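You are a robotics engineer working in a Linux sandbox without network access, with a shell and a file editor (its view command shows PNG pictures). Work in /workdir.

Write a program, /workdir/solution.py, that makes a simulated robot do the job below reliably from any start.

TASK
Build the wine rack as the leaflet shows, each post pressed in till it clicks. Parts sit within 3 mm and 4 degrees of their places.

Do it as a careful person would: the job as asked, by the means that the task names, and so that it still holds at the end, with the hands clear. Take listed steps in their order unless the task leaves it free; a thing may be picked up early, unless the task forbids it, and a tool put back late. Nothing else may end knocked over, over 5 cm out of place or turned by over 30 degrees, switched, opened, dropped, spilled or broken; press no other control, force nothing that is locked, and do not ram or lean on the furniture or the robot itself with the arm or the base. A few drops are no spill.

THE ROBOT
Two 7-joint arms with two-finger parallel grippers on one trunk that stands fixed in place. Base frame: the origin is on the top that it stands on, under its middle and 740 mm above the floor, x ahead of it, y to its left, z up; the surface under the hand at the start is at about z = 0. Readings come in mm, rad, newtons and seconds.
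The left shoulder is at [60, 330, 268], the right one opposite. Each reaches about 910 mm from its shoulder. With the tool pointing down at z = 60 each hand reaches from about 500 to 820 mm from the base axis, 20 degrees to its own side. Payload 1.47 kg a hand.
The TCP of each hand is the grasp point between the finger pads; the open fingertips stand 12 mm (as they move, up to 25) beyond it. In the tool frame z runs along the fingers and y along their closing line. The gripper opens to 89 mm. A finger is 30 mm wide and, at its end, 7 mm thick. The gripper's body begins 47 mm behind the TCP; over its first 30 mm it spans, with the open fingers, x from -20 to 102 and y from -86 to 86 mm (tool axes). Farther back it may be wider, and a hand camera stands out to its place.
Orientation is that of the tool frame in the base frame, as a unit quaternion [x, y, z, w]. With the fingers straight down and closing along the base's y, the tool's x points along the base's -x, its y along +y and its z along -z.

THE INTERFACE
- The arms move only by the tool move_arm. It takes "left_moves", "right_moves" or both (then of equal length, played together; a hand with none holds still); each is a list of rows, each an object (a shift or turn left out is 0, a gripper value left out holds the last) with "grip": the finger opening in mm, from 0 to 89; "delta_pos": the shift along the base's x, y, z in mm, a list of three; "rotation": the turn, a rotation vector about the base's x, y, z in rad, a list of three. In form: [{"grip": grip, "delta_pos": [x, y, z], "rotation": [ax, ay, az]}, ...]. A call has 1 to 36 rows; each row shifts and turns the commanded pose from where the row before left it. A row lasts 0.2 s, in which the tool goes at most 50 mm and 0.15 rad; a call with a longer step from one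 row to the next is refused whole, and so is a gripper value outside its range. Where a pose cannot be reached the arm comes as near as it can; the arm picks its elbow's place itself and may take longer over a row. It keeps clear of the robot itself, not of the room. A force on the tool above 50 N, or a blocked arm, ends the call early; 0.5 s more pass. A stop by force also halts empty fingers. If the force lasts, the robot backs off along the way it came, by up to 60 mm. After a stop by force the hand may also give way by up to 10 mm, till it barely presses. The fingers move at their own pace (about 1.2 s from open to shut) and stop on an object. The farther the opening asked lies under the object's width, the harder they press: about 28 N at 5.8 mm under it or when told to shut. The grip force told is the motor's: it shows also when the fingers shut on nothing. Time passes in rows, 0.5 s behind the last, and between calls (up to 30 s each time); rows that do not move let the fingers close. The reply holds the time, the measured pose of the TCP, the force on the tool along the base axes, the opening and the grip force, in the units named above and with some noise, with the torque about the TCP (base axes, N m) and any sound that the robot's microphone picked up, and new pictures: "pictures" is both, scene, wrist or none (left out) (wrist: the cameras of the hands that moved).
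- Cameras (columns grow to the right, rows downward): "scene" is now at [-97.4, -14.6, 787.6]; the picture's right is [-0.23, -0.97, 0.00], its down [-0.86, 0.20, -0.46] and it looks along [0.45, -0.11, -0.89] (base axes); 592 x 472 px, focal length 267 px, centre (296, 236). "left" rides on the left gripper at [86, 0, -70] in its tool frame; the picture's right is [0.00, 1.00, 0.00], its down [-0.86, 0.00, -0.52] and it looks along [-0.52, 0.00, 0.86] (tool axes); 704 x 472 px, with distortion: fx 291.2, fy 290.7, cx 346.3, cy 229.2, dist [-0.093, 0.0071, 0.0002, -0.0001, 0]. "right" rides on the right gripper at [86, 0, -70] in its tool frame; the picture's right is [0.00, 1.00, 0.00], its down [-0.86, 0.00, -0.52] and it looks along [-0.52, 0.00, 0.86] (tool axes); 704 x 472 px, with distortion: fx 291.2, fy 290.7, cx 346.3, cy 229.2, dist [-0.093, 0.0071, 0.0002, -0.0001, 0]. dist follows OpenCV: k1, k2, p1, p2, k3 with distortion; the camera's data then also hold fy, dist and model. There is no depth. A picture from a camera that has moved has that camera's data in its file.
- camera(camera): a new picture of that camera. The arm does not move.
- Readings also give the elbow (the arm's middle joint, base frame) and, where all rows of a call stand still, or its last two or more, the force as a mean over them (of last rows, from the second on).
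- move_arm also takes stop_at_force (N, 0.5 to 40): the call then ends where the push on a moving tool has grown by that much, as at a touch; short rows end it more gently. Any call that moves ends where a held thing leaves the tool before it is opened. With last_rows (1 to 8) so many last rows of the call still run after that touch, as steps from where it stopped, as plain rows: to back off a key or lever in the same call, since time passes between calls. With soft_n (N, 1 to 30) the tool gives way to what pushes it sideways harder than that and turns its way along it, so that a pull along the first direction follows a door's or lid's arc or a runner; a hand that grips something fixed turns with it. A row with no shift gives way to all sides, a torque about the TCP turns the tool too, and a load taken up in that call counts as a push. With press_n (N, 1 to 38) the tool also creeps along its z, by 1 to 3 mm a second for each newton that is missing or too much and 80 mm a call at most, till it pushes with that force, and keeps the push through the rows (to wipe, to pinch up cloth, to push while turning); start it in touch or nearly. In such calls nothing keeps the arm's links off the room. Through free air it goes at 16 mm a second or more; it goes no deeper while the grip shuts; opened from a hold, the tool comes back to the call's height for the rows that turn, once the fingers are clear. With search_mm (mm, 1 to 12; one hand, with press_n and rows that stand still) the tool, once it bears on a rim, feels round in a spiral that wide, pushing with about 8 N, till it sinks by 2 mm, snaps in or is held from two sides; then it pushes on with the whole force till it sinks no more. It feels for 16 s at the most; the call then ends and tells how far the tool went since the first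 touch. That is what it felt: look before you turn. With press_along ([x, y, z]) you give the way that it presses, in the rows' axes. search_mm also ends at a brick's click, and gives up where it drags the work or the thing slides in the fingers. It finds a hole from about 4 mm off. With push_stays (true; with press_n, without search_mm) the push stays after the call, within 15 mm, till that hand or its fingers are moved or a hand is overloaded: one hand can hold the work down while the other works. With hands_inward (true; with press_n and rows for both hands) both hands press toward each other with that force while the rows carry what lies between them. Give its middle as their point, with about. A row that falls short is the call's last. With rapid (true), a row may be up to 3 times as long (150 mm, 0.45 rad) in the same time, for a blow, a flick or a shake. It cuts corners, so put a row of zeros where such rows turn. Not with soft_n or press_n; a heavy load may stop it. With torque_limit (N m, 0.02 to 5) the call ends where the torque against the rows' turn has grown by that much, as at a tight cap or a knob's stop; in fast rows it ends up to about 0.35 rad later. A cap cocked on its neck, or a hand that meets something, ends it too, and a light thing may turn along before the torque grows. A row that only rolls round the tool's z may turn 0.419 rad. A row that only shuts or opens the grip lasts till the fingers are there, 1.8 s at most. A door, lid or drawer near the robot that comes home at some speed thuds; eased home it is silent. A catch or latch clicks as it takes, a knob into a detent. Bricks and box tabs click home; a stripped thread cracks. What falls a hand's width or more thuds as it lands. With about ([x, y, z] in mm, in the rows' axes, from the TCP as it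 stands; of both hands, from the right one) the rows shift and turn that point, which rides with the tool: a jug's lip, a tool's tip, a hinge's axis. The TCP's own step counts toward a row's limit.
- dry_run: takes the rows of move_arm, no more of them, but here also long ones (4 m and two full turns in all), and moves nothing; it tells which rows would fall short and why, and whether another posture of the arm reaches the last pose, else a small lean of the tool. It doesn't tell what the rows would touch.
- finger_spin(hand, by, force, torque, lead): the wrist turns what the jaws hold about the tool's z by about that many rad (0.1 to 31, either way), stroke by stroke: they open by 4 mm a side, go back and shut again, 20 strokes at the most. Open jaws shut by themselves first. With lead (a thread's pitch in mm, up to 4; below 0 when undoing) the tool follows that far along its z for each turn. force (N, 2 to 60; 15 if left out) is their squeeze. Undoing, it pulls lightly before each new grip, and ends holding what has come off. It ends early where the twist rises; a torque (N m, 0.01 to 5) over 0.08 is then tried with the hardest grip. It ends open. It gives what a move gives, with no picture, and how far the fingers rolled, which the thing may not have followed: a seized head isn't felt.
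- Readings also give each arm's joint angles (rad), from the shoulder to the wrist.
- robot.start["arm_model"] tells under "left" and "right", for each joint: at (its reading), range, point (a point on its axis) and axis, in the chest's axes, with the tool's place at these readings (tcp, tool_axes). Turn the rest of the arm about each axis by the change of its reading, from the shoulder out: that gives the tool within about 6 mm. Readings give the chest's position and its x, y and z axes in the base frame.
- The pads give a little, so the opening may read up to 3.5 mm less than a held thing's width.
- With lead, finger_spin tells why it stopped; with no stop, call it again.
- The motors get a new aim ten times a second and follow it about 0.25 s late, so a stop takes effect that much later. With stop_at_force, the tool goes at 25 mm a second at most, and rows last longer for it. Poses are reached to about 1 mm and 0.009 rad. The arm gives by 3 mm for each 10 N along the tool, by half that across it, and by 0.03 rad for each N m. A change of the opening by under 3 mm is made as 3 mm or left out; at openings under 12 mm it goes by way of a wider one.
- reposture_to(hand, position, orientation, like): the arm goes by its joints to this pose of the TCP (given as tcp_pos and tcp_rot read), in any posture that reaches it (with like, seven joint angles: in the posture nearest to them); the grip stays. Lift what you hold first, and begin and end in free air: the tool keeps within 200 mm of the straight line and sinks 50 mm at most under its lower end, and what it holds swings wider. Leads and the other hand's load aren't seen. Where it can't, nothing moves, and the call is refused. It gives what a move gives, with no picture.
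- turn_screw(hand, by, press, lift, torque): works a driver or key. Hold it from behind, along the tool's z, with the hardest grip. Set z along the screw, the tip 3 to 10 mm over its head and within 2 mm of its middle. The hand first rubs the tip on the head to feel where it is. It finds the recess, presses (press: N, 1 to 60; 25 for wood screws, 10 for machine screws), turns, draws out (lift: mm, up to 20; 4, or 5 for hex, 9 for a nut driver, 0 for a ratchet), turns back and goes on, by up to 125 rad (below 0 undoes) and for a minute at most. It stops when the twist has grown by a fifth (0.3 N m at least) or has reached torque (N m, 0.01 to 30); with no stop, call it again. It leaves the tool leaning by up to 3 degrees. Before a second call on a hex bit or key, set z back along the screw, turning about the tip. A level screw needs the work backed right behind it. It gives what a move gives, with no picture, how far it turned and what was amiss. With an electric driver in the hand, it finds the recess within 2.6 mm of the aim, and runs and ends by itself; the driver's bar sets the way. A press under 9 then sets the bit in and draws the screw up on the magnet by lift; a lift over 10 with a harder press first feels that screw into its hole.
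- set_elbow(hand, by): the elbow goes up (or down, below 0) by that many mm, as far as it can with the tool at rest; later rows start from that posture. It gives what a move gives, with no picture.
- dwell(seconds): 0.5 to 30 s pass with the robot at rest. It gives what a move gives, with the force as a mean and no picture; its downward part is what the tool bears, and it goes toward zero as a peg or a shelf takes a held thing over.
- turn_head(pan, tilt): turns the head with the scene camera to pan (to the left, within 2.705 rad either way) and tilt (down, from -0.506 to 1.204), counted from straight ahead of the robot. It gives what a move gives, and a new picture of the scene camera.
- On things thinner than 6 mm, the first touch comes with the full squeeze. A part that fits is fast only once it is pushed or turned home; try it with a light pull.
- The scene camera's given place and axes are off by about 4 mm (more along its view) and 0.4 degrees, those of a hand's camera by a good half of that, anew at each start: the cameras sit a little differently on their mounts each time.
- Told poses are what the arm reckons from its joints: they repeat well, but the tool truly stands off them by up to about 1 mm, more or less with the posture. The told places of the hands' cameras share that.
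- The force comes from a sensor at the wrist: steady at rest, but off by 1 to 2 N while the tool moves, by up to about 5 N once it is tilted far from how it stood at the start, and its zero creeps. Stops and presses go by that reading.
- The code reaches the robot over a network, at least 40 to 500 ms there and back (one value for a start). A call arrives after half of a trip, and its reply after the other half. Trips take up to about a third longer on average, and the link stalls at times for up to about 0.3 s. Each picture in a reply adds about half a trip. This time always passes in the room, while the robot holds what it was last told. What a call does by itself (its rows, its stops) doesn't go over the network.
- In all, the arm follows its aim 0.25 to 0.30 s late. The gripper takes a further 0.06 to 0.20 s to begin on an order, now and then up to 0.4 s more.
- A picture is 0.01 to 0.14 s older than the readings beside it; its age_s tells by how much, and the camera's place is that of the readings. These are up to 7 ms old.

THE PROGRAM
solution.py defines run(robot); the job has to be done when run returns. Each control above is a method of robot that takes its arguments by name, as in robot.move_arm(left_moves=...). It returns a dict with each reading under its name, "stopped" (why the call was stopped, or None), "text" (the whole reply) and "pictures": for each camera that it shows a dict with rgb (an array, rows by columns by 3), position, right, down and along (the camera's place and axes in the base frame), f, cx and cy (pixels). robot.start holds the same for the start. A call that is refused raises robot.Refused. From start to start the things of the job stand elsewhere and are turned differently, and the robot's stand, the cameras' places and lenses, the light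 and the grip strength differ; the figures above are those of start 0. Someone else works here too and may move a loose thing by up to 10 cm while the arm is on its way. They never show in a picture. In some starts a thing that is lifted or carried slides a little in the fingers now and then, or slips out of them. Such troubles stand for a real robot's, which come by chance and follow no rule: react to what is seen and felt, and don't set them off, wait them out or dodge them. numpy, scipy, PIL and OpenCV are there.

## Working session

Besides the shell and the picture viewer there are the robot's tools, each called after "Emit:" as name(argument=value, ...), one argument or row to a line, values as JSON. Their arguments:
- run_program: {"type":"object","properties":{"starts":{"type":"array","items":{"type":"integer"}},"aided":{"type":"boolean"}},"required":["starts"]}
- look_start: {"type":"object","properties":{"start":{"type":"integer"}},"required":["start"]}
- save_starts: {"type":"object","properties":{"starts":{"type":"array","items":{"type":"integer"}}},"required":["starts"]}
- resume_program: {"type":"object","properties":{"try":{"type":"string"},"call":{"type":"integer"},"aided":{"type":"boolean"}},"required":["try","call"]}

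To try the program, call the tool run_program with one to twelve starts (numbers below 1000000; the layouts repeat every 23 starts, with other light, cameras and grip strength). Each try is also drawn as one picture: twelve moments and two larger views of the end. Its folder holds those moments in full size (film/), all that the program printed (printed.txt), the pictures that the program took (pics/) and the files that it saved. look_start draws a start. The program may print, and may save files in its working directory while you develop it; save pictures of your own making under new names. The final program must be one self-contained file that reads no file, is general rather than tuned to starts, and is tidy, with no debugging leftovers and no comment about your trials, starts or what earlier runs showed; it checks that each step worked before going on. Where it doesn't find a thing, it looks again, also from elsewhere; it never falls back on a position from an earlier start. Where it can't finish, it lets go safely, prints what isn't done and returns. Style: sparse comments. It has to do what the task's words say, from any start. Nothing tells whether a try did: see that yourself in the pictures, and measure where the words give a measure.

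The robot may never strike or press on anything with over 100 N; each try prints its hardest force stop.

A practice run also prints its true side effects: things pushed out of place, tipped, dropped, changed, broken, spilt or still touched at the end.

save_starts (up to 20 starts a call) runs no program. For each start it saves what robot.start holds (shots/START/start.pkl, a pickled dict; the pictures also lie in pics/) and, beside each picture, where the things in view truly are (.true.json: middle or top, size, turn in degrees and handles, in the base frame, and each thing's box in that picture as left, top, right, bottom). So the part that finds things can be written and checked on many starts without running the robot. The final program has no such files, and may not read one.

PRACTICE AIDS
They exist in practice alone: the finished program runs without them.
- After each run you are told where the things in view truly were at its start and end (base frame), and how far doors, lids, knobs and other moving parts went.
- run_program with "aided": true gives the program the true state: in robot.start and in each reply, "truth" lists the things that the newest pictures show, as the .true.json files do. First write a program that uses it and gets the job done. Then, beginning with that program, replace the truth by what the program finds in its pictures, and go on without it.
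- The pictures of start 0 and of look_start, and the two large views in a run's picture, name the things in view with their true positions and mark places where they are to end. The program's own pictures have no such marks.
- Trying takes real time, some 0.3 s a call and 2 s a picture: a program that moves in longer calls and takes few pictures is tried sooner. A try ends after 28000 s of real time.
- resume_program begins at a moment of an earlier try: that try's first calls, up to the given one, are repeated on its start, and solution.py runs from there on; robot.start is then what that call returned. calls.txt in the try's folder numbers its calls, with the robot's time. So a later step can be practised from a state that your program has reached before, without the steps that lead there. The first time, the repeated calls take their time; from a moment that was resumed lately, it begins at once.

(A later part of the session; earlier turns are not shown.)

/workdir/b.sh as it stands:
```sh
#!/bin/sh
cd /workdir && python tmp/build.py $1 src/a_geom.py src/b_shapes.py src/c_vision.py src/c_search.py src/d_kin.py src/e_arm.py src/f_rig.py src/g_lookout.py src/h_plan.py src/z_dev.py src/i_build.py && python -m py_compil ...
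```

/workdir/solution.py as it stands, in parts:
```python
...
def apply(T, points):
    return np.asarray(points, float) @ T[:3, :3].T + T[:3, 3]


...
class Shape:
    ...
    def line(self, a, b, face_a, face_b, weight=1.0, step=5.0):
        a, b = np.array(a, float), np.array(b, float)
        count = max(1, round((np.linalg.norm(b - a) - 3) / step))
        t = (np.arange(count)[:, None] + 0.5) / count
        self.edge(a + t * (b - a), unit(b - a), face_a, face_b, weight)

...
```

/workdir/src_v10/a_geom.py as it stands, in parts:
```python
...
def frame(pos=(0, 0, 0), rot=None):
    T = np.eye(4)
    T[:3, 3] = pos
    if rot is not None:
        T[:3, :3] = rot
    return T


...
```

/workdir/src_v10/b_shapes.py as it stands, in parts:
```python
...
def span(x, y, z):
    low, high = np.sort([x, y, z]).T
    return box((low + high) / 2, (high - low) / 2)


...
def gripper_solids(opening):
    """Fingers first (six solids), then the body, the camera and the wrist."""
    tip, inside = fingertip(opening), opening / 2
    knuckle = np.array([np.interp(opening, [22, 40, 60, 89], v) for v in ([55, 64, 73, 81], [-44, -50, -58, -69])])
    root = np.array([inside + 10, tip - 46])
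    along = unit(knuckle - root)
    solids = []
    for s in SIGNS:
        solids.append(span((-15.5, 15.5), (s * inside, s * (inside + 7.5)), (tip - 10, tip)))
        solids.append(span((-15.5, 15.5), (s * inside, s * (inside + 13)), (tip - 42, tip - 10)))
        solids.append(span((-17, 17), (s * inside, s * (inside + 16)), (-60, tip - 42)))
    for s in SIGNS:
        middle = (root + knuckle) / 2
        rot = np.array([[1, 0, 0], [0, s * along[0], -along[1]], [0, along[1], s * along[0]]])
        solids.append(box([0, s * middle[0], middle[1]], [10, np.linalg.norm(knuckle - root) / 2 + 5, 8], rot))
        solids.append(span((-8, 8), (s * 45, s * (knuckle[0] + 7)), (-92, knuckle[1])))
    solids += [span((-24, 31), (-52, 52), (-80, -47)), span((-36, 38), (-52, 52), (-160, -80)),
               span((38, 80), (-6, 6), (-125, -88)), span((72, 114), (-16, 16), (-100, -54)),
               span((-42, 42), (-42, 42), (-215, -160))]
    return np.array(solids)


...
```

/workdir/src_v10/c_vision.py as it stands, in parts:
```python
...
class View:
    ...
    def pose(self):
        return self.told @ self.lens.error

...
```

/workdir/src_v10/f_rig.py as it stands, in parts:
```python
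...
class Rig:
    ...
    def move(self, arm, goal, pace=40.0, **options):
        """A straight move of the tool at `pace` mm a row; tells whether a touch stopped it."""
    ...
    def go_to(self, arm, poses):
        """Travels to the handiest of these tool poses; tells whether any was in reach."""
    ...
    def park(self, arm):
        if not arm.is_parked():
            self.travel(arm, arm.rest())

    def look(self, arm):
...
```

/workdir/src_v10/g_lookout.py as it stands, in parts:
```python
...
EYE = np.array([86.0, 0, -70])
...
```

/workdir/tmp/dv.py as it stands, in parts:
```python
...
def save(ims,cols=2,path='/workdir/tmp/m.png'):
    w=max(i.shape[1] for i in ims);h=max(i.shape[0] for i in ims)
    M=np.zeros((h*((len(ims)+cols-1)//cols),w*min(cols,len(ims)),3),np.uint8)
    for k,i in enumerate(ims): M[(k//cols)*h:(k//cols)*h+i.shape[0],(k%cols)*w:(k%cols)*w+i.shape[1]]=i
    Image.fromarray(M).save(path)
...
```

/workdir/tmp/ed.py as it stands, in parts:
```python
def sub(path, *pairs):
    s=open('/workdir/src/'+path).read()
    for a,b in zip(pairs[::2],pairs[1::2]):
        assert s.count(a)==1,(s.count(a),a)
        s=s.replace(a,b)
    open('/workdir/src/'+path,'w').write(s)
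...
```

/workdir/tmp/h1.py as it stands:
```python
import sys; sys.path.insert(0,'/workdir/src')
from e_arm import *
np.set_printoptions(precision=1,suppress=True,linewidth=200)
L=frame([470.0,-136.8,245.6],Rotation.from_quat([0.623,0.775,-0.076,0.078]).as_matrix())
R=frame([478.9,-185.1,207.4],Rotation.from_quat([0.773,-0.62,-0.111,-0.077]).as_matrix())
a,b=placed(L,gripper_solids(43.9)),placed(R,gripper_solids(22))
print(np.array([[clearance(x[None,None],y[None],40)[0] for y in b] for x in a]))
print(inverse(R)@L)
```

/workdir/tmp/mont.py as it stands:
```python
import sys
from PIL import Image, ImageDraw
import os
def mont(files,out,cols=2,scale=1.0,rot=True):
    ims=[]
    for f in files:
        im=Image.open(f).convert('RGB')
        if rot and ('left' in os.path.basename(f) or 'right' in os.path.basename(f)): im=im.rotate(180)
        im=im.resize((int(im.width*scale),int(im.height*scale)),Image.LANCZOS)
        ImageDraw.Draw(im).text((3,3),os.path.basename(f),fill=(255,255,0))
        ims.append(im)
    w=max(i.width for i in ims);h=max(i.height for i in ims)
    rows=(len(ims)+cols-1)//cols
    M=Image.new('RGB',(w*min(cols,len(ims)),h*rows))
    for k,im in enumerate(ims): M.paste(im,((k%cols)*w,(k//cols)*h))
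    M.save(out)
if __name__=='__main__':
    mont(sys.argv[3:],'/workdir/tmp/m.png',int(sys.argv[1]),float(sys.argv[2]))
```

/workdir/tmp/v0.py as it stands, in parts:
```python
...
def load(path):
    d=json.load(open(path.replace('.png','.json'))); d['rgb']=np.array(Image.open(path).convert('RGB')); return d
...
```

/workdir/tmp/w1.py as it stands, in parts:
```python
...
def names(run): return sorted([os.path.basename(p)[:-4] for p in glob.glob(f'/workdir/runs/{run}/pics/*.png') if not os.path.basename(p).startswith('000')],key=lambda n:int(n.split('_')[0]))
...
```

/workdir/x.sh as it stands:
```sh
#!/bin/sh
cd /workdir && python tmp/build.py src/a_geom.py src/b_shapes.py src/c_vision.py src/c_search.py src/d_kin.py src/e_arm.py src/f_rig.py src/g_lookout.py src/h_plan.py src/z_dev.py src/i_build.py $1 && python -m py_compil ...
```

Emit:
run_program(
  starts=[0],
)

```text
start 0: the program ran to its end; ended at 10 s after 11 calls; force stops 0; side effects: none; picture: runs/042_start0/film.png
truly, at the start (base frame, mm): wine rack base middle [338.0, -184.0, 18.0], turned 58.0 degrees; neck rail middle [314.0, 33.0, 18.0], turned -2.0 degrees; bottle rail middle [301.0, -393.0, 18.0], turned -1.0 degrees; neck rail middle [92.0, 71.0, 18.0], turned -97.0 degrees; bottle rail middle [182.0, -448.0, 18.0], turned 4.0 degrees; neck rail middle [495.0, 118.0, 18.0], turned -3.0 degrees; bottle rail middle [328.0, -506.0, 18.0], turned 3.0 degrees; top bar middle [279.0, 330.0, 11.0], turned -41.0 degrees; top bar middle [294.0, -710.0, 16.0], turned 132.0 degrees; rack post middle [195.0, 185.0, 51.0], turned -90.0 degrees; rack post middle [260.0, 185.0, 51.0], turned -90.0 degrees; rack post middle [195.0, -565.0, 51.0], turned -90.0 degrees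; rack post middle [260.0, -565.0, 51.0], turned -90.0 degrees; rack post middle [325.0, 185.0, 51.0], turned -90.0 degrees; rack post middle [390.0, 185.0, 51.0], turned -90.0 degrees; rack post middle [325.0, -565.0, 51.0], turned -90.0 degrees
truly, at the end (base frame, mm): wine rack base middle [338.0, -184.0, 18.0], turned 58.0 degrees; neck rail middle [314.0, 33.0, 18.0], turned -2.0 degrees; bottle rail middle [301.0, -393.0, 18.0], turned -1.0 degrees; neck rail middle [92.0, 71.0, 18.0], turned -97.0 degrees; bottle rail middle [182.0, -448.0, 18.0], turned 4.0 degrees; neck rail middle [495.0, 118.0, 18.0], turned -3.0 degrees; bottle rail middle [328.0, -506.0, 18.0], turned 3.0 degrees; top bar middle [279.0, 330.0, 11.0], turned -41.0 degrees; top bar middle [294.0, -710.0, 16.0], turned 132.0 degrees; rack post middle [195.0, 185.0, 51.0], turned -90.0 degrees; rack post middle [260.0, 185.0, 51.0], turned -90.0 degrees; rack post middle [195.0, -565.0, 51.0], turned -90.0 degrees; rack post middle [260.0, -565.0, 51.0], turned -90.0 degrees; rack post middle [325.0, 185.0, 51.0], turned -90.0 degrees; rack post middle [390.0, 185.0, 51.0], turned -90.0 degrees; rack post middle [325.0, -565.0, 51.0], turned -90.0 degrees
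True
[ 2.67 -1.46 -1.08  2.03 -1.24  1.95 -3.06]
[ 2.98 -1.86 -0.78  2.01 -1.52  2.4  -3.06]
[ 2.98 -1.85 -0.78  2.   -1.52  2.4  -3.06]
[ 2.98 -1.85 -0.78  2.   -1.52  2.4  -3.06]
```

```bash
cd /workdir; cp tmp/solution_final_040.py solution.py; ls runs/042_start0/pics; python tmp/mont.py 2 1.1 $(ls runs/042_start0/pics/*right.png | grep -v 000_ | head -4)
```

```text
000_left.json
000_left.png
000_right.json
000_right.png
000_scene.json
000_scene.png
003_right.json
003_right.png
006_right.json
006_right.png
008_right.json
008_right.png
010_right.json
010_right.png
012_right.json
012_right.png
```

View /workdir/tmp/m.png

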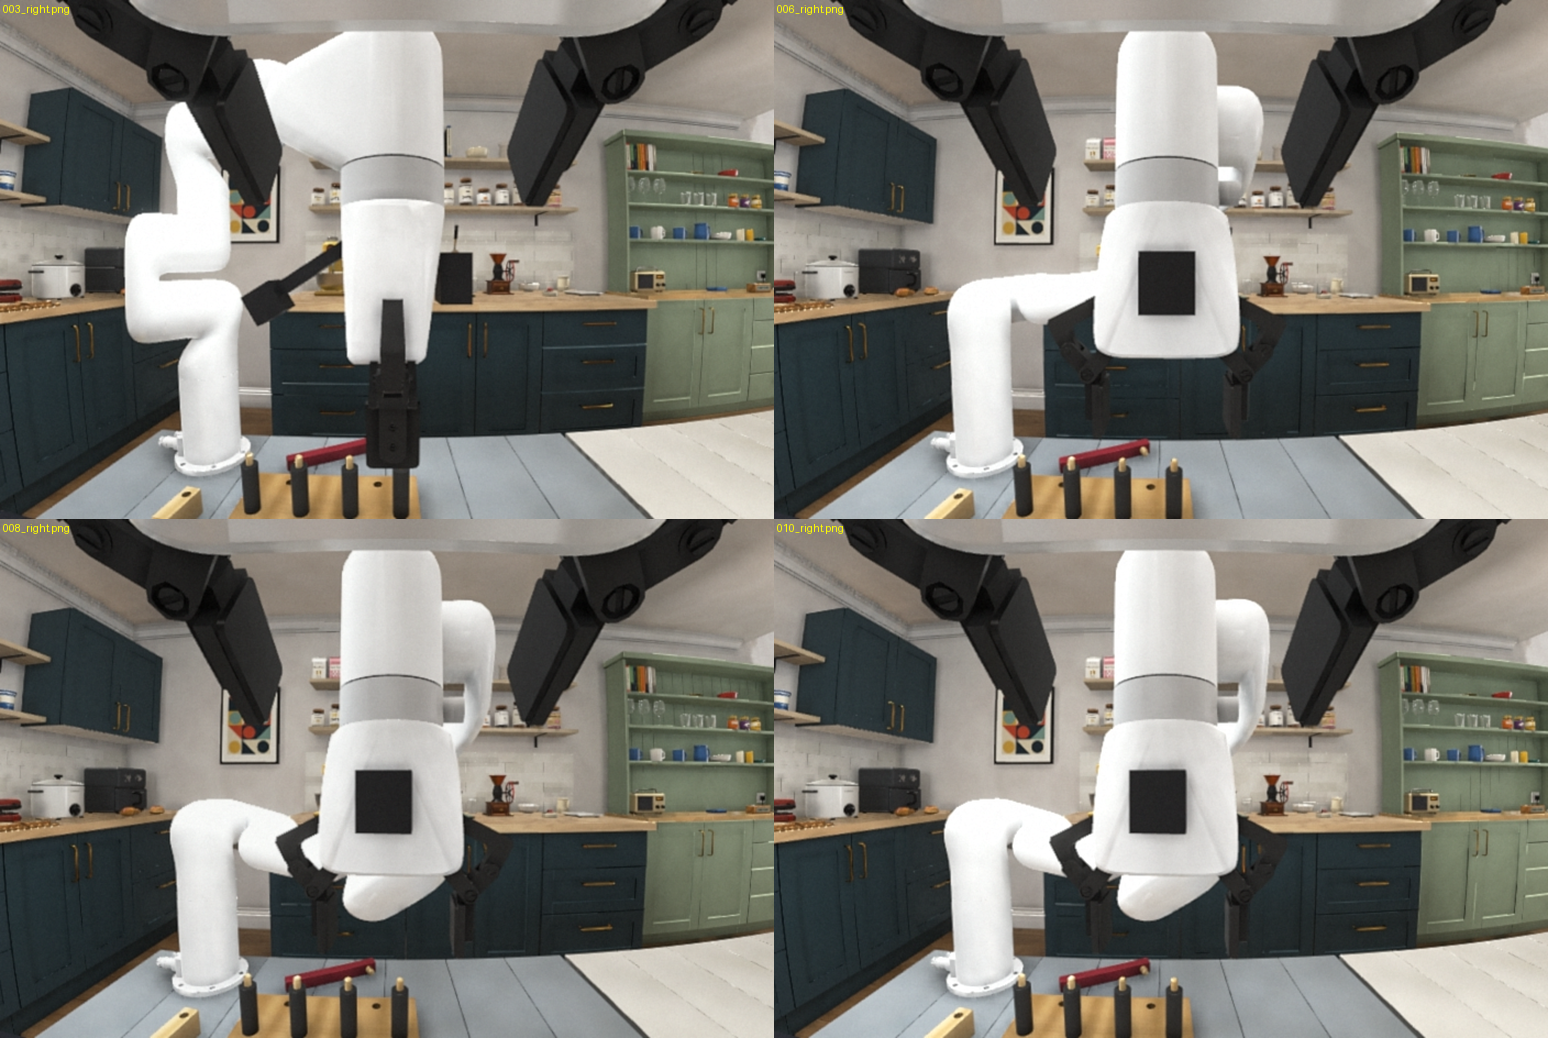

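```bash
cd /workdir; cat > tmp/x_side.py <<'EOF'
def run(robot):
    rig = Rig(robot)
    left, right = rig.arms
    down_rot = left.pose[:3, :3].copy()
    mount = np.array([[0, 1, 0], [-.857, 0, -.515], [-.515, 0, .857]]).T
    for shown, eye, y, s in ((left, right, 30, 1), (right, left, -200, -1)):
        if shown is left:
            rig.move(left, frame([380, y, 230], down_rot))
        else:
            rig.park(left)
            rig.go_to(right, [frame([380, y, 230], down_rot)])
        target = np.array([380, y, 340.0])
        along = np.array([0, s, 0.0]); down = np.array([0, 0, 1.0])
        rot = Rotation.from_matrix(np.array([np.cross(down, along), down, along]).T @ mount.T).as_matrix()
        rig.go_to(eye, [frame(target - 230 * along - rot @ EYE, rot)])
        rig.look(eye)
        print(shown.pose.tolist())
EOF
./x.sh tmp/x_side.py; echo ok
```

```text
ok
```

Emit:
run_program(
  starts=[0,245,7,100],
)

```text
start 0: the program ran to its end; ended at 21 s after 12 calls; force stops 0; side effects: none; picture: runs/043_start0/film.png
truly, at the start (base frame, mm): wine rack base middle [338.0, -184.0, 18.0], turned 58.0 degrees; neck rail middle [314.0, 33.0, 18.0], turned -2.0 degrees; bottle rail middle [301.0, -393.0, 18.0], turned -1.0 degrees; neck rail middle [92.0, 71.0, 18.0], turned -97.0 degrees; bottle rail middle [182.0, -448.0, 18.0], turned 4.0 degrees; neck rail middle [495.0, 118.0, 18.0], turned -3.0 degrees; bottle rail middle [328.0, -506.0, 18.0], turned 3.0 degrees; top bar middle [279.0, 330.0, 11.0], turned -41.0 degrees; top bar middle [294.0, -710.0, 16.0], turned 132.0 degrees; rack post middle [195.0, 185.0, 51.0], turned -90.0 degrees; rack post middle [260.0, 185.0, 51.0], turned -90.0 degrees; rack post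 middle [195.0, -565.0, 51.0], turned -90.0 degrees; rack post middle [260.0, -565.0, 51.0], turned -90.0 degrees; rack post middle [325.0, 185.0, 51.0], turned -90.0 degrees; rack post middle [390.0, 185.0, 51.0], turned -90.0 degrees; rack post middle [325.0, -565.0, 51.0], turned -90.0 degrees
truly, at the end (base frame, mm): wine rack base middle [338.0, -184.0, 18.0], turned 58.0 degrees; neck rail middle [314.0, 33.0, 18.0], turned -2.0 degrees; bottle rail middle [301.0, -393.0, 18.0], turned -1.0 degrees; neck rail middle [92.0, 71.0, 18.0], turned -97.0 degrees; bottle rail middle [182.0, -448.0, 18.0], turned 4.0 degrees; neck rail middle [495.0, 118.0, 18.0], turned -3.0 degrees; bottle rail middle [328.0, -506.0, 18.0], turned 3.0 degrees; top bar middle [279.0, 330.0, 11.0], turned -41.0 degrees; top bar middle [294.0, -710.0, 16.0], turned 132.0 degrees; rack post middle [195.0, 185.0, 51.0], turned -90.0 degrees; rack post middle [260.0, 185.0, 51.0], turned -90.0 degrees; rack post middle [195.0, -565.0, 51.0], turned -90.0 degrees; rack post middle [260.0, -565.0, 51.0], turned -90.0 degrees; rack post middle [325.0, 185.0, 51.0], turned -90.0 degrees; rack post middle [390.0, 185.0, 51.0], turned -90.0 degrees; rack post middle [325.0, -565.0, 51.0], turned -90.0 degrees
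[[-1.0, 0.0, 0.0, 379.7], [0.0, 1.0, 0.0, 30.1], [0.0, 0.0, -1.0, 230.0], [0.0, 0.0, 0.0, 1.0]]
[[-0.99999000006, -0.0020039879760721446, -0.0039979760121439285, 380.2], [-0.0019959880240718562, 0.9999960000240001, -0.0020039879760721446, -199.7], [0.004001975988144073, -0.0019959880240718562, -0.99999000006, 230.5], [0.0, 0.0, 0.0, 1.0]]

start 245: the program ran to its end; ended at 28 s after 14 calls; force stops 0; side effects: none; picture: runs/043_start245/film.png
truly, at the start (base frame, mm): wine rack base middle [347.0, 173.0, 18.0], turned 96.0 degrees; neck rail middle [145.0, 117.0, 18.0], turned -84.0 degrees; bottle rail middle [277.0, -52.0, 18.0], turned 3.0 degrees; neck rail middle [346.0, 375.0, 18.0], turned 1.0 degrees; bottle rail middle [253.0, -418.0, 18.0], turned -174.0 degrees; neck rail middle [279.0, 417.0, 18.0], turned 0.0 degrees; bottle rail middle [308.0, -149.0, 18.0], turned 178.0 degrees; top bar middle [385.0, 564.0, 20.0], turned 81.0 degrees; top bar middle [292.0, -325.0, 20.0], turned -90.0 degrees; rack post middle [195.0, 485.0, 51.0], turned -90.0 degrees; rack post middle [260.0, 485.0, 51.0], turned -90.0 degrees; rack post middle [195.0, -265.0, 51.0], turned -90.0 degrees; rack post middle [260.0, -265.0, 51.0], turned -90.0 degrees; rack post middle [325.0, 485.0, 51.0], turned -90.0 degrees; rack post middle [390.0, 485.0, 51.0], turned -90.0 degrees; rack post middle [325.0, -265.0, 51.0], turned -90.0 degrees
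truly, at the end (base frame, mm): wine rack base middle [347.0, 173.0, 18.0], turned 96.0 degrees; neck rail middle [145.0, 117.0, 18.0], turned -84.0 degrees; bottle rail middle [277.0, -52.0, 18.0], turned 3.0 degrees; neck rail middle [346.0, 375.0, 18.0], turned 1.0 degrees; bottle rail middle [253.0, -418.0, 18.0], turned -174.0 degrees; neck rail middle [279.0, 417.0, 18.0], turned 0.0 degrees; bottle rail middle [308.0, -149.0, 18.0], turned 178.0 degrees; top bar middle [385.0, 564.0, 20.0], turned 81.0 degrees; top bar middle [292.0, -325.0, 20.0], turned -90.0 degrees; rack post middle [260.0, 485.0, 51.0], turned -90.0 degrees; rack post middle [195.0, -265.0, 51.0], turned -90.0 degrees; rack post middle [260.0, -265.0, 51.0], turned -90.0 degrees; rack post middle [325.0, 485.0, 51.0], turned -90.0 degrees; rack post middle [390.0, 485.0, 51.0], turned -90.0 degrees; rack post middle [325.0, -265.0, 51.0], turned -90.0 degrees; rack post middle [390.0, -265.0, 51.0], turned -90.0 degrees
[[-0.9999980000019999, 0.0, 0.001999998000002, 379.9], [0.0, 1.0, 0.0, 30.0], [-0.001999998000002, 0.0, -0.9999980000019999, 230.5], [0.0, 0.0, 0.0, 1.0]]
[[-0.9999980000100004, -3.999980000100001e-06, 0.0019999900000500005, 380.1], [3.999980000100001e-06, 0.9999920000400002, 0.003999980000100001, -199.8], [-0.0019999900000500005, 0.003999980000100001, -0.9999900000500002, 229.9], [0.0, 0.0, 0.0, 1.0]]

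start 7: the program ran to its end; ended at 26 s after 12 calls; force stops 0; side effects: none; picture: runs/043_start7/film.png
truly, at the start (base frame, mm): wine rack base middle [206.0, -84.0, 18.0], turned 67.0 degrees; neck rail middle [414.0, -1.0, 18.0], turned 93.0 degrees; bottle rail middle [483.0, 37.0, 18.0], turned -81.0 degrees; neck rail middle [221.0, 174.0, 18.0], turned 180.0 degrees; bottle rail middle [340.0, -285.0, 18.0], turned -8.0 degrees; neck rail middle [471.0, 263.0, 18.0], turned 12.0 degrees; bottle rail middle [416.0, -356.0, 18.0], turned 179.0 degrees; top bar middle [401.0, 495.0, 16.0], turned 70.0 degrees; top bar middle [343.0, -475.0, 20.0], turned -90.0 degrees; rack post middle [245.0, 335.0, 51.0], turned -90.0 degrees; rack post middle [310.0, 335.0, 51.0], turned -90.0 degrees; rack post middle [245.0, -415.0, 51.0], turned -90.0 degrees; rack post middle [310.0, -415.0, 51.0], turned -90.0 degrees; rack post middle [375.0, 335.0, 51.0], turned -90.0 degrees; rack post middle [440.0, 335.0, 51.0], turned -90.0 degrees; rack post middle [375.0, -415.0, 51.0], turned -90.0 degrees
truly, at the end (base frame, mm): wine rack base middle [206.0, -84.0, 18.0], turned 67.0 degrees; neck rail middle [414.0, -1.0, 18.0], turned 93.0 degrees; bottle rail middle [483.0, 37.0, 18.0], turned -81.0 degrees; neck rail middle [221.0, 174.0, 18.0], turned 180.0 degrees; bottle rail middle [340.0, -285.0, 18.0], turned -8.0 degrees; neck rail middle [471.0, 263.0, 18.0], turned 12.0 degrees; bottle rail middle [416.0, -356.0, 18.0], turned 179.0 degrees; top bar middle [401.0, 495.0, 16.0], turned 70.0 degrees; top bar middle [343.0, -475.0, 20.0], turned -90.0 degrees; rack post middle [245.0, 335.0, 51.0], turned -90.0 degrees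; rack post middle [310.0, 335.0, 51.0], turned -90.0 degrees; rack post middle [245.0, -415.0, 51.0], turned -90.0 degrees; rack post middle [310.0, -415.0, 51.0], turned -90.0 degrees; rack post middle [375.0, 335.0, 51.0], turned -90.0 degrees; rack post middle [440.0, 335.0, 51.0], turned -90.0 degrees; rack post middle [375.0, -415.0, 51.0], turned -90.0 degrees
[[-0.9999980000040002, -1.999996000008001e-06, 0.0019999960000080005, 380.2], [1.999996000008001e-06, 0.9999980000040002, 0.0019999960000080005, 30.4], [-0.0019999960000080005, 0.0019999960000080005, -0.9999960000080003, 230.4], [0.0, 0.0, 0.0, 1.0]]
[[-0.9999920000320003, 0.003999984000064002, 0.0, 380.0], [0.003999984000064002, 0.9999920000320003, 0.0, -199.8], [0.0, 0.0, -1.0000000000000004, 230.2], [0.0, 0.0, 0.0, 1.0]]

start 100: the program ran to its end; ended at 30 s after 13 calls; force stops 0; side effects: none; picture: runs/043_start100/film.png
truly, at the start (base frame, mm): wine rack base middle [296.0, 175.0, 18.0], turned 175.0 degrees; neck rail middle [317.0, 336.0, 18.0], turned 11.0 degrees; bottle rail middle [351.0, -12.0, 18.0], turned 15.0 degrees; neck rail middle [245.0, 411.0, 18.0], turned -7.0 degrees; bottle rail middle [120.0, -83.0, 18.0], turned 73.0 degrees; neck rail middle [297.0, 472.0, 18.0], turned -1.0 degrees; bottle rail middle [354.0, -116.0, 18.0], turned 11.0 degrees; top bar middle [343.0, 595.0, 20.0], turned -90.0 degrees; top bar middle [323.0, -341.0, 16.0], turned 104.0 degrees; rack post middle [245.0, 535.0, 51.0], turned -90.0 degrees; rack post middle [310.0, 535.0, 51.0], turned -90.0 degrees; rack post middle [245.0, -215.0, 51.0], turned -90.0 degrees; rack post middle [310.0, -215.0, 51.0], turned -90.0 degrees; rack post middle [375.0, 535.0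, 51.0], turned -90.0 degrees; rack post middle [440.0, 535.0, 51.0], turned -90.0 degrees; rack post middle [375.0, -215.0, 51.0], turned -90.0 degrees
truly, at the end (base frame, mm): wine rack base middle [296.0, 175.0, 18.0], turned 175.0 degrees; neck rail middle [317.0, 336.0, 18.0], turned 11.0 degrees; bottle rail middle [351.0, -12.0, 18.0], turned 15.0 degrees; neck rail middle [245.0, 411.0, 18.0], turned -7.0 degrees; bottle rail middle [120.0, -83.0, 18.0], turned 73.0 degrees; neck rail middle [297.0, 472.0, 18.0], turned -1.0 degrees; bottle rail middle [354.0, -116.0, 18.0], turned 11.0 degrees; top bar middle [343.0, 595.0, 20.0], turned -90.0 degrees; top bar middle [323.0, -341.0, 16.0], turned 104.0 degrees; rack post middle [245.0, 535.0, 51.0], turned -90.0 degrees; rack post middle [310.0, 535.0, 51.0], turned -90.0 degrees; rack post middle [245.0, -215.0, 51.0], turned -90.0 degrees; rack post middle [310.0, -215.0, 51.0], turned -90.0 degrees; rack post middle [375.0, 535.0, 51.0], turned -90.0 degrees; rack post middle [440.0, 535.0, 51.0], turned -90.0 degrees; rack post middle [375.0, -215.0, 51.0], turned -90.0 degrees
[[-1.0, 0.0, 0.0, 381.6], [0.0, 1.0, 0.0, 64.8], [0.0, 0.0, -1.0, 238.2], [0.0, 0.0, 0.0, 1.0]]
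[[-0.9999900000899993, 0.0039959640363236735, 0.002007981928162647, 380.3], [0.004003963964324322, 0.9999840001439988, 0.0039959640363236735, -200.1], [-0.001991982072161351, 0.004003963964324322, -0.9999900000899993, 229.6], [0.0, 0.0, 0.0, 1.0]]
```

```bash
cd /workdir; cp tmp/solution_final_040.py solution.py; cd tmp; grep -n "def \|^class " ../src/c_vision.py | head -40; cat > h3.py <<'EOF'
from w1 import *
import cv2
tiles=[]
for s in (0,245,7,100):
    run=f'043_start{s}'; poses=[np.array(eval(l)) for l in open(f'/workdir/runs/{run}/printed.txt') if l.startswith('[[')]
    for n,P in zip(names(run),poses):
        j=json.load(open(f'/workdir/runs/{run}/pics/{n}.json')); im=np.array(Image.open(f'/workdir/runs/{run}/pics/{n}.png').convert('RGB'))
        xs,zs=np.meshgrid(np.arange(-100,130,1/1.6),np.arange(-260,40,1/1.6))
        pts=apply(P,np.stack([xs,0*xs,zs],-1).reshape(-1,3))
        c=(pts-j['position'])@np.array([j['right'],j['down'],j['along']]).T
        uv=cv2.projectPoints(c,np.zeros(3),np.zeros(3),np.array([[j['f'],0,j['cx']],[0,j['fy'],j['cy']],[0,0,1]]),np.array(j['dist'],float))[0].reshape(*xs.shape,2).astype(np.float32)
        t=cv2.remap(im,uv[...,0],uv[...,1],cv2.INTER_CUBIC)
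        for x in range(-100,130,20): cv2.line(t,(int((x+100)*1.6),0),(int((x+100)*1.6),480),(255,0,0) if x==0 else (0,160,255),1)
        for z in range(-260,40,20): cv2.line(t,(0,int((z+260)*1.6)),(370,int((z+260)*1.6)),(255,0,0) if z%100==0 else (0,160,255),1)
        tiles.append(t)
Image.fromarray(np.vstack([np.hstack(tiles[0::2]),np.hstack(tiles[1::2])])).save('m.png')
EOF
python h3.py
```

```text
18:def tones(rgb, white):
23:def colour_labels(rgb, white):
34:def lattice(xs, ys, zs):
41:def first_hits(eye, points, solids):
64:class Lens:
67:    def __init__(self):
70:    def note(self, mount):
75:class View:
76:    def __init__(self, picture, lens, tool, opening):
91:    def pose(self):
94:    def pixels(self, local):
103:    def project(self, points):
106:    def inside(self, pixels, margin=4):
109:    def sees(self, points, solids=()):
115:    def sample(self, pixels):
119:    def colours_at(self, points):
122:    def table_colours(self):
126:    def white(self):
133:    def labels(self):
136:    def labels_at(self, points, solids, table):
162:def outline(view, shape, pose, others):
185:class Matches:
188:    def __init__(self, view, shape, pose, others, reach_mm, least_px=2.0):
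217:    def linearise(self, pose):
228:    def trust(self, misfit, scale):
232:def twisted(pose, twist):
237:def stiffness(shift, spin, axes=np.eye(3)):
248:class Part:
251:    def __init__(self, kind, pose, prior=ON_TABLE):
256:    def solids(self):
260:    def position(self):
264:class Fit:
270:    def __init__(self, shape, pose, views, others=NO_SOLIDS, prior=ON_TABLE, reach=(6.0, 3.0, 1.0)):
289:def calibrate(parts, views, solids_besides):
321:def tint(shape, pose, views, others):
```

View /workdir/tmp/m.png

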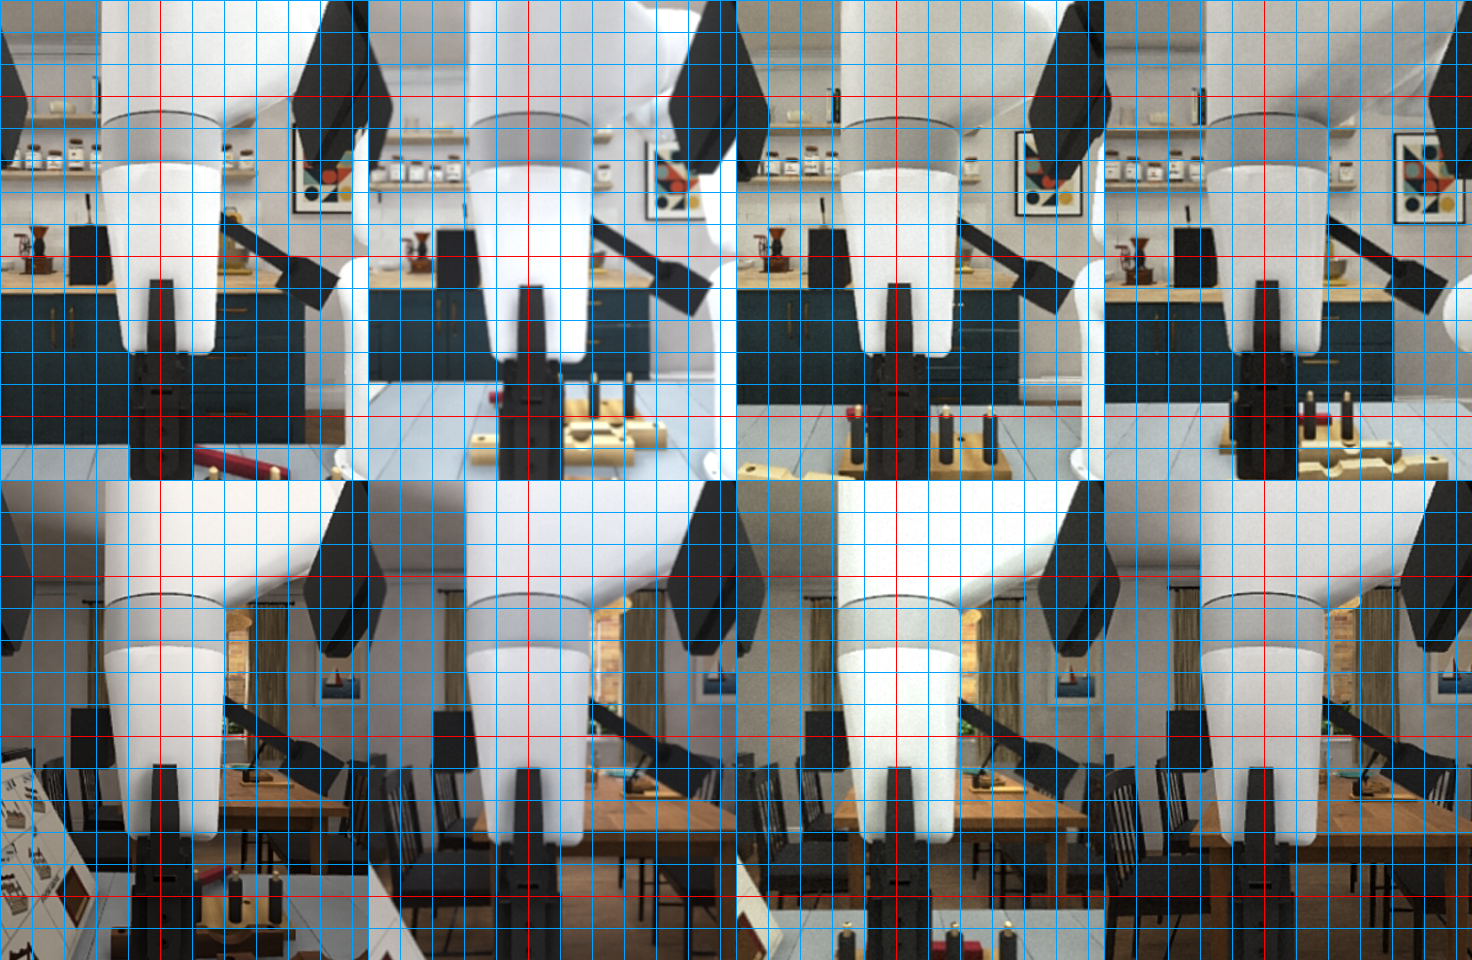

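```bash
cd /workdir/tmp; cat ed.py; python - <<'EOF'
from ed import *
sub('b_shapes.py','''               span((-42, 42), (-42, 42), (-215, -160))]''','''               span((-56, -36), (-17, 17), (-119, -80)), span((-42, 42), (-42, 42), (-215, -160))]''',
'then the body, the camera and the wrist.','then the body, the camera, the box on the back and the wrist.')
EOF
python h1.py | tail -21; grep -n "gripper_solids\|hand\[" ../src/*.py | cut -c1-170; cat p1.py; nproc
```

```text
def sub(path, *pairs):
    s=open('/workdir/src/'+path).read()
    for a,b in zip(pairs[::2],pairs[1::2]):
        assert s.count(a)==1,(s.count(a),a)
        s=s.replace(a,b)
    open('/workdir/src/'+path,'w').write(s)
def between(path,a,b,new):
    s=open('/workdir/src/'+path).read()
    assert s.count(a)==1,(s.count(a),a)
    i=s.index(a); j=s.index(b,i+1) if b else len(s)
    open('/workdir/src/'+path,'w').write(s[:i]+new+s[j:])
[[40.  36.4 36.3 30.8 17.5 17.3 40.  40.  23.  40.  30.8 40.  40.  40.  40.  40. ]
 [40.  38.9 38.  40.  22.2 20.7 40.  40.  27.7 39.6 25.1 36.4 40.  40.  32.8 40. ]
 [40.  40.  40.  40.  40.  34.3 40.  40.  40.  40.  27.3 28.5 40.  40.  11.4 40. ]
 [30.8 17.2 17.  40.  38.1 38.  22.7 40.  40.  40.  30.8 40.  40.  40.  40.  40. ]
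 [40.  21.9 20.3 40.  40.  39.6 27.3 38.6 40.  40.  24.8 36.4 40.  40.  33.2 40. ]
 [40.  40.  34.  40.  40.  40.  40.  40.  40.  40.  26.9 28.1 40.  40.  12.2 40. ]
 [40.  40.  40.  40.  40.  38.1 40.  40.  40.  40.  31.1 35.6 40.  40.  27.5 40. ]
 [40.  40.  40.  40.  40.  40.  40.  40.  40.  40.  40.  38.9 40.  40.  33.4 40. ]
 [40.  40.  37.6 40.  40.  40.  40.  40.  40.  40.  30.6 35.  40.  40.  28.7 40. ]
 [40.  40.  40.  40.  40.  40.  40.  40.  40.  40.  40.  38.8 40.  40.  35.2 40. ]
 [40.  40.  40.  40.  40.  40.  40.  40.  40.  40.  33.9 22.2 40.  40.   3.6 40. ]
 [40.  40.  40.  40.  40.  40.  40.  40.  40.  40.  40.  26.8 40.  40.   7.1 40. ]
 [40.  40.  40.  40.  40.  40.  40.  40.  40.  40.  40.  40.  40.  40.  40.  40. ]
 [40.  40.  40.  40.  40.  40.  40.  40.  40.  40.  40.  40.  40.  40.  40.  40. ]
 [40.  40.  40.  40.  40.  40.  40.  40.  40.  40.  40.   9.4 40.  40.  -3.5 21.4]
 [40.  40.  40.  40.  40.  40.  40.  40.  40.  40.  40.  40.  40.  40.  40.  40. ]]
[[ -0.9   0.    0.5 -57.5]
 [ -0.   -1.    0.   -1.2]
 [  0.5   0.    0.9 -23.7]
 [  0.    0.    0.    1. ]]
../src/b_shapes.py:208:def gripper_solids(opening):
../src/c_vision.py:87:        self.fingers = placed(self.tool, gripper_solids(opening)[:11])
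../src/e_arm.py:88:        return np.concatenate([load, gripper_solids(self.opening if opening is None else opening)])
../src/e_arm.py:97:        return np.concatenate([self.column, limbs[0], hand[0]])
../src/e_arm.py:102:                       clearance(hand[:, :-1], limbs[:, 4:9], cap) + 10], 0)
../src/h_plan.py:42:        if before_camera > 25 and clearance(placed(grasp.pose, gripper_solids(grasp.width + 3))[None], own)[0] > 0.5:
../src/h_plan.py:53:    return np.concatenate([gripper_solids(opening), gripper_solids(width)[:6]])
../src/h_plan.py:91:                if clearance(placed(np.array(path), gripper_solids(grasp.width)), obstacles).min() < 2.5:
../src/h_plan.py:93:                posture, effort = arm.stance(path, gripper_solids(opening), obstacles)
../src/h_plan.py:200:                hand = gripper_solids(grasp.width + 22)
../src/i_build.py:60:        above = max(highest(part.solids).max() + 10 - lowest(placed(hold.tool, gripper_solids(hold.opening))).min(), 20)
from fake import *
import g_lookout,h_plan,i_build; from i_build import *
for m in (g_lookout,h_plan,i_build): m.report=c_search.report; m.show=show; m.CALLS=[0]
def world(s):
    B=Builder(Fake(s)); B.parts=truth(s); s%=23
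    for p in B.parts:
        if p.kind=='top bar' and p.tilt==90: p.pose=p.pose@frame([0,0,0])
    if s==12: B.parts.append(Part('top bar',frame([144,-484,16])@turn(EZ,1.3)@turn(EX,np.pi)))
    B.rack={0:p for p in B.parts if p.kind=="base"}; B.scenery=span((730,1500),(-1500,1500),(0,330))[None]
    return B
def sim(s,verbose=True):
    B=world(s); out=[]; t0=time.time()
    for a in B.arms: a.rest_turn = REST_TURNS[a.hub_room(REST_TURNS, placed(B.rack[0].pose, WHOLE_RACK)).argmax()]; B.park(a)
    for n in range(1,17):
        kind=B.steps[n][0]; t=time.time(); c=B.choose(kind,[p for p in B.loose() if p.kind==kind],B.seat(n))
        if not c: out.append('NONE '+kind+str([show(p.pose) for p in B.loose() if p.kind==kind])); break
        part,h=c; a=h.arm; g=show(h.grasp.pose@DOWNWARD); tp=time.time()-t
        try:
            B.park(B.other(a)); B.grip(a,h.opening); B.travel(a,h.posture); B.move(a,h.tool); B.grip(a,0)
            a.held,a.grasp,a.in_hand=part,h.grasp,inverse(h.grasp.pose); B.move(a,shifted(h.tool,HOVER*way_out(h.tool)))
            put=B.seat_hold(a,kind,B.seat(n),a.grasp); rel=''
            if not put:
                gv,tk=B.plan_meeting(a,part,a.grasp,B.seat(n)); b=tk.arm
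                B.travel(a,gv.posture); B.move(a,gv.tool); B.grip(b,44); B.travel(b,tk.posture); B.move(b,tk.tool)
                a.held=None; b.held,b.grasp,b.in_hand=part,tk.grasp,inverse(tk.grasp.pose); B.move(a,a.pose@frame(-70*EZ)); B.park(a); a=b
                put=B.seat_hold(a,kind,B.seat(n),a.grasp); rel=' RELAY %s %s'%(np.round(gv.tool[:3,3]),np.round(show(tk.grasp.pose@DOWNWARD)))
            B.travel(a,put.posture); B.move(a,put.tool); a.held=None; part.pose=B.seat(n); B.rack[n]=part; B.grip(a,44); B.move(a,shifted(put.tool,90*EZ))
        except Exception as e:
            import traceback; out.append('FAIL %s %r'%(kind,e)); break
        out.append('%s%s(%.0f,%.0f°,o%.0f c%.1f/%.1f %.0fs)%s'%(kind[0],h.arm.name[0].upper(),g[0] if kind!='post' else g[2],g[4],h.opening,h.cost,put.cost,tp,rel))
    print(s,'cpu %.0f robot %.0f'%(time.time()-t0,B.robot.t),' '.join(out),flush=True)
if __name__=='__main__':
    for s in map(int,sys.argv[1:]): sim(s)
2
```

```bash
cd /workdir/tmp; cat p4.py; cat dv.py | head -60; grep -n "def resting_poses" -A22 ../src/*.py | cut -d- -f3- ; grep -n "def postures" -A30 ../src/d_kin.py
```

```text
import p1; from p1 import *
w0=p1.world
def world(s):
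    B=w0(s); rng=np.random.default_rng(s); base=B.rack[0]; start=base.pose
    others=np.concatenate([B.solids([base]),POLE,B.scenery]+[a.column for a in B.arms]); best=None
    for _ in range(300):
        a=rng.uniform(0,6.28); T=shifted(start,rng.uniform(60,100)*np.array([np.cos(a),np.sin(a),0]))@turn(EZ,rng.uniform(-.3,.3))
        if clearance(placed(T,base.shape.solids)[None],others)[0]>5:
            d=min(np.linalg.norm((nearest_in(placed(T,WHOLE_RACK),a.kin.shoulder[None])[0]-a.kin.shoulder)[:2]) for a in B.arms)
            if best is None or d<best[0]: best=d,T
    if best: base.pose=best[1]; print('   near',round(best[0]),show(best[1])[[0,1,3]].round())
    return B
p1.world=world
for s in map(int,sys.argv[1:]): p1.sim(s)
import sys; sys.path.insert(0,'/workdir/src')
from c_search import *
import c_search
import pickle,json,time
from PIL import Image
np.set_printoptions(precision=2,suppress=True,linewidth=160)
def tcp(r,h): return frame(r[h+'_tcp_pos'],Rotation.from_quat(r[h+'_tcp_rot']).as_matrix())
def truth(s):
    th={}
    for c in ['scene','left','right']:
        for t in json.load(open(f'/workdir/shots/{s%23}/pics/000_{c}.true.json'))['things']: th[(t['name'],tuple(t['centre']))]=t
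    parts=[]
    for t in th.values():
        k={'wine rack base':'base','rack post':'post'}.get(t['name'],t['name']); yaw=np.radians(t['yaw'])
        R=rotvec(EZ*yaw)
        if k=='top bar': R=R@rotvec(EZ*np.pi/2)@rotvec(EX*np.radians(t['tilt']))
        p=Part(k,frame(t['centre'],R)); p.tilt=t['tilt']
        if k!='post': parts.append(p)
    ps=np.array([t['centre'] for t in th.values() if t['name']=='rack post']); x0=ps[:,0].min()
    for y,yaw in ((ps[:,1].max(),0),(ps[:,1].min(),np.pi)):
        parts.append(Part('holder',frame([x0+97.5,y,9],rotvec(EZ*yaw))))
        for i in range(4): parts.append(Part('post',frame([x0+65*i,y,51])))
    return parts
def besides(parts):
    return lambda p: np.concatenate([NO_SOLIDS]+[grown(o.solids,-.5) for o in parts if o is not p])
def draw(view,parts,k=2,rot=True,crop=None,others=None):
    im=cv2.resize(np.clip(view.image,0,255).astype(np.uint8),None,fx=k,fy=k,interpolation=cv2.INTER_CUBIC)
    for p in parts:
        m=Matches(view,p.shape,p.pose,besides(others or parts)(p),1.0)
        if not len(m.points): continue
        r=m.linearise(p.pose)[0]
        for u,e,w in zip(view.project(apply(p.pose,m.points)),r,m.weights):
            c=(0,255,0) if (abs(e)<.6 and w>.1) else (0,100,255) if (abs(e)<1.2 and w>.1) else (255,0,0)
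            x,y=np.round((u+.5)*k-.5).astype(int); im[y:y+1+(k>2),x:x+1+(k>2)]=c
            if k<=2: cv2.circle(im,(int(x),int(y)),1,c,-1)
    if rot: im=im[::-1,::-1]
    if crop: im=im[crop[1]*k:crop[3]*k,crop[0]*k:crop[2]*k]
    return np.ascontiguousarray(im)
def save(ims,cols=2,path='/workdir/tmp/m.png'):
    w=max(i.shape[1] for i in ims);h=max(i.shape[0] for i in ims)
    M=np.zeros((h*((len(ims)+cols-1)//cols),w*min(cols,len(ims)),3),np.uint8)
    for k,i in enumerate(ims): M[(k//cols)*h:(k//cols)*h+i.shape[0],(k%cols)*w:(k%cols)*w+i.shape[1]]=i
    Image.fromarray(M).save(path)
def show(T): return np.r_[T[:3,3],np.degrees(Rotation.from_matrix(T[:3,:3]).as_euler('ZYX'))]
import glob,os
def shots(run):
    d='/workdir/runs/'+run; S=pickle.load(open(d+'/shots.pkl','rb'))
    P=[p for p in sorted(glob.glob(d+'/pics/*.png'),key=lambda p:int(os.path.basename(p).split('_')[0])) if not os.path.basename(p).startswith('000') and 'scene' not in p]
    for s,p in zip(S,P): s['path']=p
    return S
def mkview(s,lenses):
    v=View(dict(s['meta'],rgb=np.array(Image.open(s['path']).convert('RGB'))),lenses.setdefault(s['hand'],Lens()),s['pose'],s['opening']); v.blockers=s['blockers']; v.hand=s['hand']; v.shot=s
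    return v
def views(run):
    L={}; return [mkview(s,L) for s in shots(run)]
VERB=[True]
c_search.show=show; c_search.report=lambda *a:VERB[0] and print(*[round(x,2) if isinstance(x,float) else x for x in a])
../src/c_search.py:77:def resting_poses(kind, axis):
    """How a part whose length runs along the x axis of `axis` may rest on the table or in a holder."""
    flat = frame(axis[:3, 3] * [1, 1, 0], rotvec(EZ * heading(axis)))
    if kind == "base":
        return [flat @ frame(18 * EZ)]
    if kind == "holder":
        return [flat @ turn(EZ, a) @ frame([0, -28, 9]) for a in (0, np.pi)]
    if kind == "post" and abs(axis[2, 0]) > 0.7:
        return [frame(flat[:3, 3] + 51 * EZ)]
    if kind == "post":
        return [flat @ frame(11 * EZ) @ turn(EY, s * np.pi / 2) for s in SIGNS]
    height, off = (16, BAR_MIDDLE) if kind == "top bar" else (18, 0)
    return ([flat @ frame(height * EZ) @ turn(EX, a) for a in (0, np.pi)]
            + [flat @ frame(11 * EZ) @ turn(EX, s * np.pi / 2) @ frame(-off * EZ) for s in SIGNS])


def leaning_poses(kind, axis):
    if kind == "post":
        return [axis @ turn(EY, s * np.pi / 2) for s in SIGNS]
    return [axis @ turn(EX, k * np.pi / 4) @ frame(-BAR_MIDDLE * EZ * (kind == "top bar")) for k in range(8)]


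LOOSE = stiffness(12, 0.25)
66:    def postures(self, T, count=72):
67-        """The postures that reach T, sampled along the last joint."""
68-        a, p, S = self.axes, self.points, self.shoulder
69-        q7 = np.linspace(self.low[6], self.high[6], count)
70-        G = T @ inverse(self.tool)
71-        undo = spin_matrices(a[6], -q7)
72-        R6 = G[:3, :3] @ undo
73-        reach = apply(G, times(undo, p[4] - p[6]) + p[6]) - S
74-        upper, fore = S - p[3], p[4] - p[3]
75-        q4 = angles_for_dot(a[3], fore, upper, (dot(fore, fore) + dot(upper, upper) - dot(reach, reach)) / 2)
76-        R4 = spin_matrices(a[3], q4)
77-        bent, line = unit(times(R4, fore) - upper), unit(reach)
78-        normal = unit(np.cross(bent, line))
79-        onto = spin_matrices(normal, angle_about(normal, bent, line))
80-        swivel = angles_for_dot(line, times(onto @ R4, a[4]), times(R6, a[5]), dot(a[4], a[5]))
81-        R3 = spin_matrices(line, swivel) @ onto
82-        aim = times(R3, a[2])
83-        q2 = angles_for_dot(a[1], a[2], a[0], dot(aim, a[0]))
84-        R2 = spin_matrices(a[1], q2)
85-        q1 = angle_about(a[0], times(R2, a[2]), aim)
86-        rest = np.swapaxes(spin_matrices(a[0], q1) @ R2, -1, -2) @ R3
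87-        q3 = angle_about(a[2], a[1], times(rest, a[1]))
88-        rest = np.swapaxes(R3 @ R4, -1, -2) @ R6
89-        q5 = angle_about(a[4], a[5], times(rest, a[5]))
90-        q6 = -angle_about(a[5], a[4], times(np.swapaxes(rest, -1, -2), a[4]))
91-        q = np.stack(np.broadcast_arrays(q1, q2, q3, q4, q5, q6, q7), -1).reshape(-1, 7)
92-        q = q[np.isfinite(q).all(1)]
93-        q = self.low + (q - self.low) % (2 * np.pi)
94-        return q[self.slack(q) >= 0]
95-
96-    def follow(self, q, poses):
```

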